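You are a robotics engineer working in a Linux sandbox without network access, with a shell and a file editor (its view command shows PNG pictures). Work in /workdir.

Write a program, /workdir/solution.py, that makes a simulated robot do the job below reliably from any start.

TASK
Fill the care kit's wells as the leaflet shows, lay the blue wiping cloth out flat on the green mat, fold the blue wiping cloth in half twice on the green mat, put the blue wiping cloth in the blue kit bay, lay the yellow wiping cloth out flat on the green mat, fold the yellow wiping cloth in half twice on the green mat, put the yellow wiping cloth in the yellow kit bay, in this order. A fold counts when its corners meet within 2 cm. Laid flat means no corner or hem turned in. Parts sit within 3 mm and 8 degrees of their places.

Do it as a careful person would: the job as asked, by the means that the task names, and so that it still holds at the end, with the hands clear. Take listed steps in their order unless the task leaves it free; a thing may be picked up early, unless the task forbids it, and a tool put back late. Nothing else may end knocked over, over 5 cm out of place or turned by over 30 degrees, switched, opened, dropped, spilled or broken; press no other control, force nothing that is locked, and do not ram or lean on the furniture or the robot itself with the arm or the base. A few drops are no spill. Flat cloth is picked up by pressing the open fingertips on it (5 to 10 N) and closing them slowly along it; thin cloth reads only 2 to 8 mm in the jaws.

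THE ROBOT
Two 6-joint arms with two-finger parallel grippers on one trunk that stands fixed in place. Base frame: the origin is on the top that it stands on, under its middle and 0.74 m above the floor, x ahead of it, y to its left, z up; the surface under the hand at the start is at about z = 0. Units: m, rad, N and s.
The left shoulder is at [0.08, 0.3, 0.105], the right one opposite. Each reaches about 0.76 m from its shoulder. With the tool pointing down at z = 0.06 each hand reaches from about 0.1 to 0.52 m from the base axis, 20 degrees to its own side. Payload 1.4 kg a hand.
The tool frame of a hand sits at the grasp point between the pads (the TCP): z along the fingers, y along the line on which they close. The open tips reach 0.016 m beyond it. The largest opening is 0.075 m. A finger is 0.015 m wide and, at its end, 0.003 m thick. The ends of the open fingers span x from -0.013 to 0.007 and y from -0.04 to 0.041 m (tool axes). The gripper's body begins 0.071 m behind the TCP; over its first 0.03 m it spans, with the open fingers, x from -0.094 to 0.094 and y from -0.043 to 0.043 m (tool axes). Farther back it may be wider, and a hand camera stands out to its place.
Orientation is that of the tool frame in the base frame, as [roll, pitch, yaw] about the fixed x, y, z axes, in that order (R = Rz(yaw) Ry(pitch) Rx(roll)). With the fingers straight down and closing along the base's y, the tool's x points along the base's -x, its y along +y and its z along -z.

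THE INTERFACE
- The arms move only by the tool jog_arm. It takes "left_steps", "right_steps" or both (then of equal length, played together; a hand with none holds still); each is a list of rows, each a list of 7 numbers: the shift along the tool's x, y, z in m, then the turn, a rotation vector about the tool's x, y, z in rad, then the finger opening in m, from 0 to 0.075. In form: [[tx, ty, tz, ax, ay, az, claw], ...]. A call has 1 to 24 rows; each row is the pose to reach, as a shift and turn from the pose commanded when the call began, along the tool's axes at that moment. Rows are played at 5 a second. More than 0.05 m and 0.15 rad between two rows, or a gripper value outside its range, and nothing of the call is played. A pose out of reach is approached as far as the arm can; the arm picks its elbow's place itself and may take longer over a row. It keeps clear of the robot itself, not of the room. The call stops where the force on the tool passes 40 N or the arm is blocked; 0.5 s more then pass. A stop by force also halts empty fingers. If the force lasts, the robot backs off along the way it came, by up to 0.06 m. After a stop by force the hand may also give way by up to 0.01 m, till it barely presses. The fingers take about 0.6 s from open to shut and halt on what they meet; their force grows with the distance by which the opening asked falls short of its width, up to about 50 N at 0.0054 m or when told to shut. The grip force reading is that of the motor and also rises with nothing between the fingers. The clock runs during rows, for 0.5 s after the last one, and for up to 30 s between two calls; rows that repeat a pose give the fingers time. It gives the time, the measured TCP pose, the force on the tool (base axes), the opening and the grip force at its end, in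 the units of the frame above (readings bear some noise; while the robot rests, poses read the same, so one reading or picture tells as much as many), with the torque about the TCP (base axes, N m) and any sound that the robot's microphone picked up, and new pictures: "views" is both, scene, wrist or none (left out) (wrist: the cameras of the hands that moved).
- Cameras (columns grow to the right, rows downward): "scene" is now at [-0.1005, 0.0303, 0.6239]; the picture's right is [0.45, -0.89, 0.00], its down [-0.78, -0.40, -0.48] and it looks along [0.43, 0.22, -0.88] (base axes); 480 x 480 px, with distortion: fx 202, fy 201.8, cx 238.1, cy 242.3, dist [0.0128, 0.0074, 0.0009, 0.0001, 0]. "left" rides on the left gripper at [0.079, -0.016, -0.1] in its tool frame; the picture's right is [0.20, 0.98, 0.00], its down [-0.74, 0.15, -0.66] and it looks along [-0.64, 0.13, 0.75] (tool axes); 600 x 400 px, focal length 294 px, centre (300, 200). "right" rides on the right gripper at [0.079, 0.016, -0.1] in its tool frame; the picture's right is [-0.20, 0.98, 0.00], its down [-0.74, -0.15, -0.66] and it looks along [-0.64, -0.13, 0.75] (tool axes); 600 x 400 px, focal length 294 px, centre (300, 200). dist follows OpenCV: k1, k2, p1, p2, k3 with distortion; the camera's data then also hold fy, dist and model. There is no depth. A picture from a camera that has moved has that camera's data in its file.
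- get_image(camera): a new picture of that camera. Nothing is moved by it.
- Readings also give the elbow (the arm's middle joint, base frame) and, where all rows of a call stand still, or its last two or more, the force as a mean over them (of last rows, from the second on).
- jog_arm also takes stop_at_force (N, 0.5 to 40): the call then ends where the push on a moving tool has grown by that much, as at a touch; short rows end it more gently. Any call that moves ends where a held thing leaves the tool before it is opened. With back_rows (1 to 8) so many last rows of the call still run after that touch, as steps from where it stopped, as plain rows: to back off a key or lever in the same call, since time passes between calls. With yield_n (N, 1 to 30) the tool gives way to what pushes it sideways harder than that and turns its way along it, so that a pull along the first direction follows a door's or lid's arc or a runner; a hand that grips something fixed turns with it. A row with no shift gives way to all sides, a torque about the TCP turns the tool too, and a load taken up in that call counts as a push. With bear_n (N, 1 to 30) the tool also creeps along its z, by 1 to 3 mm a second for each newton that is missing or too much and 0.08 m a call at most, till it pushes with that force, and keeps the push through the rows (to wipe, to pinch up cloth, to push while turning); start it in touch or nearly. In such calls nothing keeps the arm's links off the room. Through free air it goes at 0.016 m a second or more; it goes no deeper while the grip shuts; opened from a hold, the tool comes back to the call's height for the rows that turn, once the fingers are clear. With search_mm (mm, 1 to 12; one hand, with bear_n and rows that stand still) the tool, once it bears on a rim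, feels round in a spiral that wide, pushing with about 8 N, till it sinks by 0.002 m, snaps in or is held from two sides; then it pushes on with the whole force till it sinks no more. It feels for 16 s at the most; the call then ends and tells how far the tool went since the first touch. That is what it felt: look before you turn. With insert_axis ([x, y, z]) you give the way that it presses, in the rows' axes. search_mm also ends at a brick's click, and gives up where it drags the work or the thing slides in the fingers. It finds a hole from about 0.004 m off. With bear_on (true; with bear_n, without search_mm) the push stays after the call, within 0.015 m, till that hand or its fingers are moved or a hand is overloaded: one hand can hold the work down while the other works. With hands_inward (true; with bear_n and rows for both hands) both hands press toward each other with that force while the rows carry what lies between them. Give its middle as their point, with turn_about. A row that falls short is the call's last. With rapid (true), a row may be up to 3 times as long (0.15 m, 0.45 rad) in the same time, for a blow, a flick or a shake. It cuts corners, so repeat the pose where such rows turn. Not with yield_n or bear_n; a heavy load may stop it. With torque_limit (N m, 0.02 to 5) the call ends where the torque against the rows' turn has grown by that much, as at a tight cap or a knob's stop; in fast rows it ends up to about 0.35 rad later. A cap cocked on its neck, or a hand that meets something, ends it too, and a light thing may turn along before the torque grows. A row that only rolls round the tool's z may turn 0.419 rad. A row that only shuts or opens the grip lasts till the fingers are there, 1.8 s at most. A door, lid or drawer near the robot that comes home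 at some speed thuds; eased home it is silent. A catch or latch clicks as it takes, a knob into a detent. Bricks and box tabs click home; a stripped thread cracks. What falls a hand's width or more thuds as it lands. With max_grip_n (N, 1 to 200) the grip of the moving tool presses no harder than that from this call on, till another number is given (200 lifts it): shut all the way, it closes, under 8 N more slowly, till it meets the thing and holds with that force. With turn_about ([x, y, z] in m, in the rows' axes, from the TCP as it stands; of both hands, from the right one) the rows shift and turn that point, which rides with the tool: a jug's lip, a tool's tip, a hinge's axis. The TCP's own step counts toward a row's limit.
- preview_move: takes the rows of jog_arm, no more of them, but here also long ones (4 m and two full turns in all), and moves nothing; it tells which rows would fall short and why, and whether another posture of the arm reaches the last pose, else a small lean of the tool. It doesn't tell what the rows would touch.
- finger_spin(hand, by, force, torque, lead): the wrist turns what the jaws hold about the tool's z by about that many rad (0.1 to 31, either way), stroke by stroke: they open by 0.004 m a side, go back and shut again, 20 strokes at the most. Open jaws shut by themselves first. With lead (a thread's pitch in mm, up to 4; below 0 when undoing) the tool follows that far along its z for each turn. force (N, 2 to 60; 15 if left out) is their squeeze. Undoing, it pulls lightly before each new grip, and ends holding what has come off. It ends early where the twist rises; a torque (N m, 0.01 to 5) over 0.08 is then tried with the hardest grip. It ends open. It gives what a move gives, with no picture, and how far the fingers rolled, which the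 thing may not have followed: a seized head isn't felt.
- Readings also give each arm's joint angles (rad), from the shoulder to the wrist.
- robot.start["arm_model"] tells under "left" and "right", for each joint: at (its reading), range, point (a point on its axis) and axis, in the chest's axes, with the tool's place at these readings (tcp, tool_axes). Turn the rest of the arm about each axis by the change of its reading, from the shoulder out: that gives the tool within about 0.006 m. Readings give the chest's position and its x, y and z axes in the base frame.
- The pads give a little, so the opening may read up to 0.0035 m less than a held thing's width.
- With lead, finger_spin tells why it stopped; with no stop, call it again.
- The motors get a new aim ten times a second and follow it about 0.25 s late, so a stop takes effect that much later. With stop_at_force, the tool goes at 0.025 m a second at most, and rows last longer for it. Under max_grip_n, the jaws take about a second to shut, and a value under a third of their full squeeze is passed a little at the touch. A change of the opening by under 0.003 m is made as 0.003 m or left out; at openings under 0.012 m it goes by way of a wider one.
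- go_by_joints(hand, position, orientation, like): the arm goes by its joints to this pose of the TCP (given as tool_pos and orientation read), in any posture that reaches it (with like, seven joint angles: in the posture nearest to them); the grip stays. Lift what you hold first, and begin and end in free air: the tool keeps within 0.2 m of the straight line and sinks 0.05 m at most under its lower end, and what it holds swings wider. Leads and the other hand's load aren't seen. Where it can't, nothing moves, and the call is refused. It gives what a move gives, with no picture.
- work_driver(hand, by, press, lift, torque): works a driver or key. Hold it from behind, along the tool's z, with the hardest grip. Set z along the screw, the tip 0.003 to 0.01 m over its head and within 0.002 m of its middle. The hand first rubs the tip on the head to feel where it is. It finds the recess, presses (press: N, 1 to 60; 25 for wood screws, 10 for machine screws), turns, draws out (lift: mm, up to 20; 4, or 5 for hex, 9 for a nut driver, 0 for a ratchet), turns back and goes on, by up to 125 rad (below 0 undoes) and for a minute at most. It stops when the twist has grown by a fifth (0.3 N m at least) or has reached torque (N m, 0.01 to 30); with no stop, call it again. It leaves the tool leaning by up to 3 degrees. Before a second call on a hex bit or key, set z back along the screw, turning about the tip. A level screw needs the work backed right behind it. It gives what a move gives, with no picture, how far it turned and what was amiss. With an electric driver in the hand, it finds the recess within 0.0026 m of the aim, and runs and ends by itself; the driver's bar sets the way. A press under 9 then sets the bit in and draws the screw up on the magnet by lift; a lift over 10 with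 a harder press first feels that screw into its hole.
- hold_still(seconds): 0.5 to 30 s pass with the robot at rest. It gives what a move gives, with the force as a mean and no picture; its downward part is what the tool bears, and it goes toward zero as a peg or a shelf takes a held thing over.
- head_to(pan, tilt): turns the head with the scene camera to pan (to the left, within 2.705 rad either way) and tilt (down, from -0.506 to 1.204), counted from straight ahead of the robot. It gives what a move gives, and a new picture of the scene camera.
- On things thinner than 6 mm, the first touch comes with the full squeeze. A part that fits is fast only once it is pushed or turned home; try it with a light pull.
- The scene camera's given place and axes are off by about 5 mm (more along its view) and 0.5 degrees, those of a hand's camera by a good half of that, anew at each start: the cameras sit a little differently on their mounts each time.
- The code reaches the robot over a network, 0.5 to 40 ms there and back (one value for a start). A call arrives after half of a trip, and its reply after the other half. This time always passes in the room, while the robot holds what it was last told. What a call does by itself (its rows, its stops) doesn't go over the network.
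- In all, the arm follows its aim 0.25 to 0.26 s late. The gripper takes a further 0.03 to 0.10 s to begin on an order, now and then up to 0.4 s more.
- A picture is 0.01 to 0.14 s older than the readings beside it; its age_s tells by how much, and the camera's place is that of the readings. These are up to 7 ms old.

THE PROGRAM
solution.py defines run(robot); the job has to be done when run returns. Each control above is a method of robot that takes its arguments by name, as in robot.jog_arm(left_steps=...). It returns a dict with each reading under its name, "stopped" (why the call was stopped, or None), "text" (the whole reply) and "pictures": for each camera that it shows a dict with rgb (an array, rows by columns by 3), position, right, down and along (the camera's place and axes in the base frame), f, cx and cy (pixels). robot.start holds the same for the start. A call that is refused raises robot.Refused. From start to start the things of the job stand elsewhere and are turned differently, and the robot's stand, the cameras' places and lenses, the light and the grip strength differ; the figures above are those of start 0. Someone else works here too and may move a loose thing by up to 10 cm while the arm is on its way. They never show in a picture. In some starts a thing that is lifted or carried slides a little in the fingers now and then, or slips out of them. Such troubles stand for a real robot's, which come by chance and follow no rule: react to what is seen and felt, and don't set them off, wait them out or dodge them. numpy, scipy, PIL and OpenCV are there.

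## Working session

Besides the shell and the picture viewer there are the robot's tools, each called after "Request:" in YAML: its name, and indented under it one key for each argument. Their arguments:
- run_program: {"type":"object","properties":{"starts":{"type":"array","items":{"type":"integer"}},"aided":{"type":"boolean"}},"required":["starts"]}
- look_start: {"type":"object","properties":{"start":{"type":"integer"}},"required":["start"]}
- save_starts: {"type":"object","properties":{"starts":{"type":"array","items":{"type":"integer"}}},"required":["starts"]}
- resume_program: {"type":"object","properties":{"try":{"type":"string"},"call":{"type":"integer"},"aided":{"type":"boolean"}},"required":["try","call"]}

Start 0 reads:
time: 0.0
left_tool_pos: [0.3976, 0.2966, 0.1102]
left_orientation: [-3.136, -0.023, -3.14]
left_ft_force: [0.5, -1.0, -1.0]
left_ft_torque: [0.0, -0.01, -0.01]
left_gripper_width: 0.0749
left_grip_force: 0.1
left_joint angles: [0.007, 0.45, 0.0, 1.333, 1.381, 1.564, 0.007]
left_elbow: [0.195, 0.299, 0.3431]
right_tool_pos: [0.3966, -0.2965, 0.1188]
right_orientation: [3.136, -0.039, 3.142]
right_ft_force: [0.5, 0.0, 0.5]
right_ft_torque: [0.0, 0.02, -0.02]
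right_gripper_width: 0.0749
right_grip_force: 0.0
right_joint angles: [0.007, 0.464, 0.0, 1.285, 1.433, 1.566, 0.007]
right_elbow: [0.1983, -0.299, 0.3411]
chest position: [0.0, -0.0001, 0.1049]
chest axes: [[1.0, 0.0, 0.0], [0.0, 1.0, 0.0], [0.0, 0.0, 1.0]]
head pan, tilt: [0.469, 1.072]
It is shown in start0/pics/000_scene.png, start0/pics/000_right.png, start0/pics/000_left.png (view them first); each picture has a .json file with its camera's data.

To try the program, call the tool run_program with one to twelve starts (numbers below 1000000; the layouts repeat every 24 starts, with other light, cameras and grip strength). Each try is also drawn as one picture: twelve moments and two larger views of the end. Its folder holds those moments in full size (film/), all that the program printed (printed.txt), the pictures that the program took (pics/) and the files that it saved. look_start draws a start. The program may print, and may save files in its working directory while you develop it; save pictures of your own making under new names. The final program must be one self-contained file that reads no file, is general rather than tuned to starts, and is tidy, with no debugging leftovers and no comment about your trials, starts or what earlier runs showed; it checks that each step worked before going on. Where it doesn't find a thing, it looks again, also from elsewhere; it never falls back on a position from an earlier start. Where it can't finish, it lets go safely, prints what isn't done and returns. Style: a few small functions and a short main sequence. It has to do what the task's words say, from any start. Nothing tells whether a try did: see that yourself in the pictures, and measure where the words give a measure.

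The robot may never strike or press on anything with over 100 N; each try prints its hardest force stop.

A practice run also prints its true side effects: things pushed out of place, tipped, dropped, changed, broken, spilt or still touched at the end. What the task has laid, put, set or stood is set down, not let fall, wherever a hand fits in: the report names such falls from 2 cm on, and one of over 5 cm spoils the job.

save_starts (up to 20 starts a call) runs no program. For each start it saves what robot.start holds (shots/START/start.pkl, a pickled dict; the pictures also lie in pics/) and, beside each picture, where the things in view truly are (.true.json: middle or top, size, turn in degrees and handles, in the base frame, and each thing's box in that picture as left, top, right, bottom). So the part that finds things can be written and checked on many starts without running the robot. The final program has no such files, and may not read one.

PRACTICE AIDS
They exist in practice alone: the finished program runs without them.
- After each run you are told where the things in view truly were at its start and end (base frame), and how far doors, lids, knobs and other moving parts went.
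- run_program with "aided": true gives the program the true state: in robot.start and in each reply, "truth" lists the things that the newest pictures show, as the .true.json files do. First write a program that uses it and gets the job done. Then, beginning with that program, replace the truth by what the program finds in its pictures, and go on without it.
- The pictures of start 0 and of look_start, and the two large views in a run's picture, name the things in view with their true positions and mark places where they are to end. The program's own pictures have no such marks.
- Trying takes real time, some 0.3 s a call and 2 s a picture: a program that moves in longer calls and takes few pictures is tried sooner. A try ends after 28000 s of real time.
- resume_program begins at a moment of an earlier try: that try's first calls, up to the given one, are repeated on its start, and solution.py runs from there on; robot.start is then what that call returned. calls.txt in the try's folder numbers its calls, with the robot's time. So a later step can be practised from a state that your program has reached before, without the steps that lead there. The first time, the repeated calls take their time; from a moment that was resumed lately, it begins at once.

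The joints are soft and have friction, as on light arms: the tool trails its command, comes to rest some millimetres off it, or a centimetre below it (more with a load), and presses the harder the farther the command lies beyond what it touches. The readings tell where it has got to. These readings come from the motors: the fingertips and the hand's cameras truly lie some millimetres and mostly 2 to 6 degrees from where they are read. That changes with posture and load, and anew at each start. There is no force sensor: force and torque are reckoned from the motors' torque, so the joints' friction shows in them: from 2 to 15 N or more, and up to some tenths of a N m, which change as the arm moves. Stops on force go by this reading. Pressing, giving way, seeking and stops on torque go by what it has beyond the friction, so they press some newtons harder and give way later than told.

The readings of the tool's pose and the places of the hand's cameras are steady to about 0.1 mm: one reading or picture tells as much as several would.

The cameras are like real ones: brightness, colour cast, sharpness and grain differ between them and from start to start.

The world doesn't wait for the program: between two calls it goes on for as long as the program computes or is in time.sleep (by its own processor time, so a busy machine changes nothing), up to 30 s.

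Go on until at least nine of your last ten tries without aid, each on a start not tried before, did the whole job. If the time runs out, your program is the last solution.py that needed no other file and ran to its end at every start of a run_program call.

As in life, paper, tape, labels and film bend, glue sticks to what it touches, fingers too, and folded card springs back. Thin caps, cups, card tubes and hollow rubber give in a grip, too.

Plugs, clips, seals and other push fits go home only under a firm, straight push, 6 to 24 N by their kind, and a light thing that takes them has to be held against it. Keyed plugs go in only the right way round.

```bash
cd /workdir; ls -laR . | head -50; cat start0/pics/*.json; nproc; free -g; python3 -c "import cv2, scipy, numpy, sys; print(cv2.__version__, scipy.__version__, numpy.__version__, sys.version)"
```

```text
.:
total 16
drwxr-xr-x  4 agent agent 4096 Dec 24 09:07 .
drwxr-xr-x 22 root  root  4096 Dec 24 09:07 ..
drwxr-xr-x  2 agent agent 4096 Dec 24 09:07 pics
drwxr-xr-x  3 agent agent 4096 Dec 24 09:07 start0

./pics:
total 8
drwxr-xr-x 2 agent agent 4096 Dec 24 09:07 .
drwxr-xr-x 4 agent agent 4096 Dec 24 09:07 ..

./start0:
total 12
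drwxr-xr-x 3 agent agent 4096 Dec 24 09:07 .
drwxr-xr-x 4 agent agent 4096 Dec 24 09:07 ..
drwxr-xr-x 2 agent agent 4096 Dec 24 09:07 pics

./start0/pics:
total 932
drwxr-xr-x 2 agent agent   4096 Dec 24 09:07 .
drwxr-xr-x 3 agent agent   4096 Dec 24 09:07 ..
-rw-r--r-- 1 agent agent    197 Jan  1  1970 000_left.json
-rw-r--r-- 1 agent agent 361884 Jan  1  1970 000_left.png
-rw-r--r-- 1 agent agent    199 Jan  1  1970 000_right.json
-rw-r--r-- 1 agent agent 235076 Jan  1  1970 000_right.png
-rw-r--r-- 1 agent agent    276 Jan  1  1970 000_scene.json
-rw-r--r-- 1 agent agent 330336 Jan  1  1970 000_scene.png
{"position": [0.3209, 0.2814, 0.2123], "right": [-0.2037, 0.979, -0.0018], "down": [0.7527, 0.1578, 0.639], "along": [0.6259, 0.1289, -0.7692], "f": 294.2, "cx": 300.0, "cy": 200.0, "age_s": 0.112}{"position": [0.3208, -0.2806, 0.2216], "right": [0.2041, 0.979, -0.0032], "down": [0.7623, -0.157, 0.6279], "along": [0.6142, -0.1305, -0.7783], "f": 294.2, "cx": 300.0, "cy": 200.0, "age_s": 0.096}{"position": [-0.1005, 0.0303, 0.6239], "right": [0.4528, -0.8916, 0.0], "down": [-0.7827, -0.3975, -0.4789], "along": [0.4269, 0.2168, -0.8779], "f": 202.0, "cx": 238.1, "cy": 242.3, "fy": 201.8, "dist": [0.0128, 0.0074, 0.0009, 0.0001, 0], "model": "radial", "age_s": 0.113}2
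               total        used        free      shared  buff/cache   available
Mem:               3           0           3           0           0           3
Swap:              0           0           0
4.12.0 1.16.1 2.3.5 3.13.15 (main, Aug  5 2026, 12:25:43) [GCC 15.3.0]
```

View /workdir/start0/pics/000_scene.png

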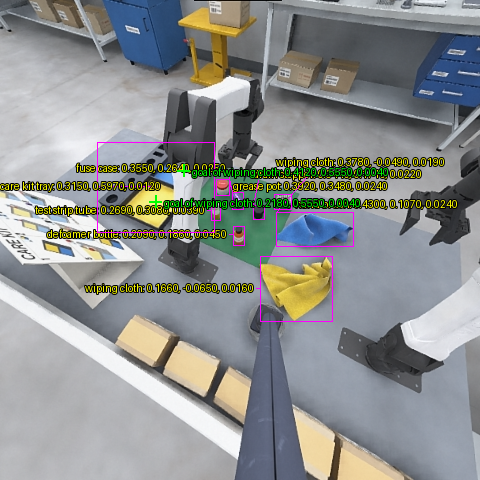

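View /workdir/start0/pics/000_right.png

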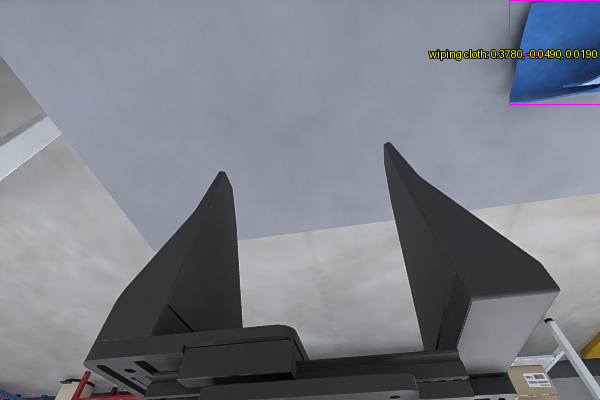

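View /workdir/start0/pics/000_left.png

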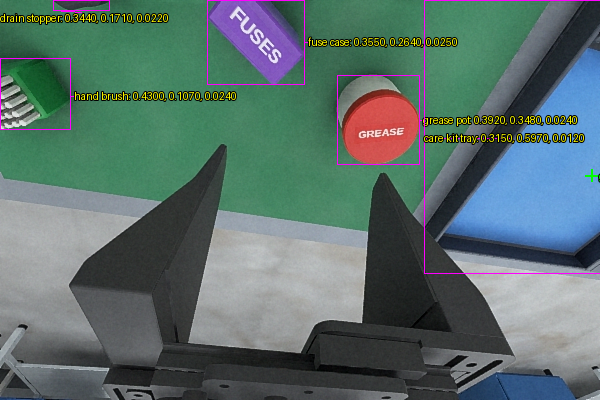

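Request:
save_starts:
  starts: [0,1,2,3,4,5,6,7,8,9,10,11,12,13,14,15,16,17,18,19]

```text
shots/0: start.pkl, pics/000_scene.true.json, pics/000_right.true.json, pics/000_left.true.json
shots/1: start.pkl, pics/000_scene.true.json, pics/000_right.true.json, pics/000_left.true.json
shots/2: start.pkl, pics/000_scene.true.json, pics/000_right.true.json, pics/000_left.true.json
shots/3: start.pkl, pics/000_scene.true.json, pics/000_right.true.json, pics/000_left.true.json
shots/4: start.pkl, pics/000_scene.true.json, pics/000_right.true.json, pics/000_left.true.json
shots/5: start.pkl, pics/000_scene.true.json, pics/000_right.true.json, pics/000_left.true.json
shots/6: start.pkl, pics/000_scene.true.json, pics/000_right.true.json, pics/000_left.true.json
shots/7: start.pkl, pics/000_scene.true.json, pics/000_right.true.json, pics/000_left.true.json
shots/8: start.pkl, pics/000_scene.true.json, pics/000_right.true.json, pics/000_left.true.json
shots/9: start.pkl, pics/000_scene.true.json, pics/000_right.true.json, pics/000_left.true.json
shots/10: start.pkl, pics/000_scene.true.json, pics/000_right.true.json, pics/000_left.true.json
shots/11: start.pkl, pics/000_scene.true.json, pics/000_right.true.json, pics/000_left.true.json
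shots/12: start.pkl, pics/000_scene.true.json, pics/000_right.true.json, pics/000_left.true.json
shots/13: start.pkl, pics/000_scene.true.json, pics/000_right.true.json, pics/000_left.true.json
shots/14: start.pkl, pics/000_scene.true.json, pics/000_right.true.json, pics/000_left.true.json
shots/15: start.pkl, pics/000_scene.true.json, pics/000_right.true.json, pics/000_left.true.json
shots/16: start.pkl, pics/000_scene.true.json, pics/000_right.true.json, pics/000_left.true.json
shots/17: start.pkl, pics/000_scene.true.json, pics/000_right.true.json, pics/000_left.true.json
shots/18: start.pkl, pics/000_scene.true.json, pics/000_right.true.json, pics/000_left.true.json
shots/19: start.pkl, pics/000_scene.true.json, pics/000_right.true.json, pics/000_left.true.json
```

Request:
save_starts:
  starts: [20,21,22,23]

```text
shots/20: start.pkl, pics/000_scene.true.json, pics/000_right.true.json, pics/000_left.true.json
shots/21: start.pkl, pics/000_scene.true.json, pics/000_right.true.json, pics/000_left.true.json
shots/22: start.pkl, pics/000_scene.true.json, pics/000_right.true.json, pics/000_left.true.json
shots/23: start.pkl, pics/000_scene.true.json, pics/000_right.true.json, pics/000_left.true.json
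```

```bash
cd /workdir; ls shots/0 shots/0/pics; cat shots/0/pics/000_scene.true.json; echo; python3 -c "
import pickle
s=pickle.load(open('shots/0/start.pkl','rb'))
for k,v in s.items():
    if k!='pictures': print(k,':',v)
for k,v in s['pictures'].items(): print(k,{a:(b if a!='rgb' else b.shape) for a,b in v.items()})
"
```

```text
shots/0:
pics
start.pkl

shots/0/pics:
000_left.json
000_left.png
000_left.true.json
000_right.json
000_right.png
000_right.true.json
000_scene.json
000_scene.png
000_scene.true.json
{"time_s": 0.0, "things": [{"name": "defoamer bottle", "centre": [0.209, 0.186, 0.045], "size": [0.032, 0.032, 0.085], "yaw": 72.0, "tilt": 0, "foot_top_z": [0.002, 0.087], "box": [233, 226, 244, 245]}, {"name": "test strip tube", "centre": [0.269, 0.308, 0.039], "size": [0.028, 0.028, 0.074], "yaw": 76.0, "tilt": 0, "foot_top_z": [0.002, 0.076], "box": [211, 201, 220, 220]}, {"name": "grease pot", "centre": [0.392, 0.348, 0.024], "size": [0.048, 0.048, 0.044], "yaw": 108.0, "tilt": 0, "foot_top_z": [0.002, 0.046], "box": [216, 179, 229, 195]}, {"name": "drain stopper", "centre": [0.344, 0.171, 0.022], "size": [0.042, 0.042, 0.04], "yaw": 88.0, "tilt": 0, "foot_top_z": [0.002, 0.042], "box": [253, 205, 264, 219]}, {"name": "fuse case", "centre": [0.355, 0.264, 0.025], "size": [0.046, 0.024, 0.046], "yaw": 56.0, "tilt": 0, "foot_top_z": [0.002, 0.048], "box": [232, 192, 243, 209]}, {"name": "hand brush", "centre": [0.43, 0.107, 0.024], "size": [0.056, 0.03, 0.044], "yaw": 112.0, "tilt": 0, "foot_top_z": [0.002, 0.046], "box": [274, 194, 291, 209]}, {"name": "wiping cloth", "centre": [0.378, -0.049, 0.019], "corners": [[0.276, 0.072, 0.003], [0.383, -0.15, 0.007], [0.423, -0.158, 0.024], [0.304, 0.071, 0.004]], "top_z": 0.06, "own_corners": [[0.423, -0.158, 0.024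], [0.366, -0.081, 0.001], [0.276, 0.072, 0.003], [0.41, -0.138, 0.039]], "lies_open": 0.25, "box": [276, 212, 353, 246]}, {"name": "green mat", "top": [0.335, 0.25, 0.002], "size": [0.37, 0.37], "yaw": 90.0}, {"name": "blue kit bay", "top": [0.412, 0.555, 0.004], "size": [0.19, 0.19], "yaw": 90.0}, {"name": "wiping cloth", "centre": [0.166, -0.065, 0.016], "corners": [[0.046, -0.073, 0.003], [0.16, -0.135, 0.016], [0.281, -0.098, 0.003], [0.16, 0.085, 0.011]], "top_z": 0.057, "own_corners": [[0.281, -0.098, 0.003], [0.185, -0.076, 0.001], [0.16, 0.085, 0.011], [0.046, -0.073, 0.003]], "lies_open": 0.3, "box": [260, 256, 332, 321]}, {"name": "yellow kit bay", "top": [0.218, 0.555, 0.004], "size": [0.19, 0.19], "yaw": 90.0}, {"name": "care kit tray", "centre": [0.315, 0.597, 0.012], "size": [0.281, 0.392, 0.024], "yaw": 90.0, "tilt": 0, "foot_top_z": [0.0, 0.024], "box": [97, 142, 214, 232]}]}
stopped : None
text : time: 0.0
left_tool_pos: [0.3976, 0.2966, 0.1102]
left_orientation: [-3.136, -0.023, -3.14]
left_ft_force: [0.5, -1.0, -1.0]
left_ft_torque: [0.0, -0.01, -0.01]
left_gripper_width: 0.0749
left_grip_force: 0.1
left_joint angles: [0.007, 0.45, 0.0, 1.333, 1.381, 1.564, 0.007]
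left_elbow: [0.195, 0.299, 0.3431]
right_tool_pos: [0.3966, -0.2965, 0.1188]
right_orientation: [3.136, -0.039, 3.142]
right_ft_force: [0.5, 0.0, 0.5]
right_ft_torque: [0.0, 0.02, -0.02]
right_gripper_width: 0.0749
right_grip_force: 0.0
right_joint angles: [0.007, 0.464, 0.0, 1.285, 1.433, 1.566, 0.007]
right_elbow: [0.1983, -0.299, 0.3411]
chest position: [0.0, -0.0001, 0.1049]
chest axes: [[1.0, 0.0, 0.0], [0.0, 1.0, 0.0], [0.0, 0.0, 1.0]]
head pan, tilt: [0.469, 1.072]
time : 0.0
left_tool_pos : [0.3976, 0.2966, 0.1102]
left_orientation : [-3.136, -0.023, -3.14]
left_ft_force : [0.5, -1.0, -1.0]
left_ft_torque : [0.0, -0.01, -0.01]
left_gripper_width : 0.0749
left_grip_force : 0.1
left_joint angles : [0.007, 0.45, 0.0, 1.333, 1.381, 1.564, 0.007]
left_elbow : [0.195, 0.299, 0.3431]
right_tool_pos : [0.3966, -0.2965, 0.1188]
right_orientation : [3.136, -0.039, 3.142]
right_ft_force : [0.5, 0.0, 0.5]
right_ft_torque : [0.0, 0.02, -0.02]
right_gripper_width : 0.0749
right_grip_force : 0.0
right_joint angles : [0.007, 0.464, 0.0, 1.285, 1.433, 1.566, 0.007]
right_elbow : [0.1983, -0.299, 0.3411]
chest position : [0.0, -0.0001, 0.1049]
chest axes : [[1.0, 0.0, 0.0], [0.0, 1.0, 0.0], [0.0, 0.0, 1.0]]
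head pan, tilt : [0.469, 1.072]
arm_model : {'left': {'at': [0.00628, 0.45064, 0.0, 1.33378, 1.38038, 1.56451, 0.00785], 'range': [[-2.58309, 3.01942], [-1.53589, 2.05949], [0.0, 0.0], [0.03491, 3.05433], [-1.53589, 1.53589], [0.03491, 3.10669], [-2.05949, 2.05949]], 'point': [[0.06, 0.3, -0.0409], [0.08, 0.2998, 0.0], [0.08, 0.2998, 0.0], [0.195, 0.2991, 0.2377], [0.4471, 0.2975, 0.2444], [0.4849, 0.2973, 0.1695], [0.4446, 0.2973, 0.1351]], 'axis': [[0.0, 0.0, -1.0], [0.0063, 1.0, 0.0], [0.0, 0.0, 0.0], [0.0063, 1.0, 0.0], [0.0063, 1.0, 0.0], [0.9997, -0.0063, -0.0232], [0.0232, 0.0061, 0.9997]], 'slides': [False, False, False, False, False, False, False], 'tcp': [0.3976, 0.2965, 0.0052], 'tool_axes': [[-0.9997, -0.0015, 0.0233], [-0.0016, 1.0, -0.006], [-0.0232, -0.0061, -0.9997]]}, 'right': {'at': [0.00681, 0.46356, 0.0, 1.28404, 1.43257, 1.56556, 0.00698], 'range': [[-2.58309, 3.01942], [-1.53589, 2.05949], [0.0, 0.0], [0.03491, 3.05433], [-1.53589, 1.53589], [0.03491, 3.10669], [-2.05949, 2.05949]], 'point': [[0.06, -0.3, -0.0409], [0.08, -0.2998, 0.0], [0.08, -0.2998, 0.0], [0.198, -0.299, 0.2362], [0.4498, -0.2973, 0.2522], [0.4864, -0.2971, 0.1767], [0.4456, -0.2972, 0.1429]], 'axis': [[0.0, 0.0, 1.0], [-0.0068, 1.0, 0.0], [0.0, 0.0, 0.0], [-0.0068, 1.0, 0.0], [-0.0068, 1.0, 0.0], [-0.9992, -0.0068, 0.0385], [-0.0385, 0.0051, -0.9992]], 'slides': [False, False, False, False, False, False, False], 'tcp': [0.3965, -0.2965, 0.0137], 'tool_axes': [[-0.9993, 0.0002, 0.0385], [0.0004, 1.0, 0.005], [-0.0385, 0.0051, -0.9992]]}}
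scene {'position': array([-0.1005,  0.0303,  0.6239]), 'right': array([ 0.4528, -0.8916,  0.    ]), 'down': array([-0.7827, -0.3975, -0.4789]), 'along': array([ 0.4269,  0.2168, -0.8779]), 'f': 202.0, 'cx': 238.1, 'cy': 242.3, 'fy': 201.8, 'dist': array([0.0128, 0.0074, 0.0009, 0.0001, 0.    ]), 'model': 'radial', 'age_s': 0.113, 'rgb': (480, 480, 3)}
right {'position': array([ 0.3208, -0.2806,  0.2216]), 'right': array([ 0.2041,  0.979 , -0.0032]), 'down': array([ 0.7623, -0.157 ,  0.6279]), 'along': array([ 0.6142, -0.1305, -0.7783]), 'f': 294.2, 'cx': 300.0, 'cy': 200.0, 'age_s': 0.096, 'rgb': (400, 600, 3)}
left {'position': array([0.3209, 0.2814, 0.2123]), 'right': array([-0.2037,  0.979 , -0.0018]), 'down': array([0.7527, 0.1578, 0.639 ]), 'along': array([ 0.6259,  0.1289, -0.7692]), 'f': 294.2, 'cx': 300.0, 'cy': 200.0, 'age_s': 0.112, 'rgb': (400, 600, 3)}
```

```bash
cd /workdir; mkdir -p tmp; python3 -c "
from PIL import Image
for k in range(2):
    im=Image.new('RGB',(480*4,480*3))
    for i in range(12):
        im.paste(Image.open(f'shots/{k*12+i}/pics/000_scene.png'),(480*(i%4),480*(i//4)))
    im.save(f'tmp/m{k}.png')
"
```

```text
(no output)
```

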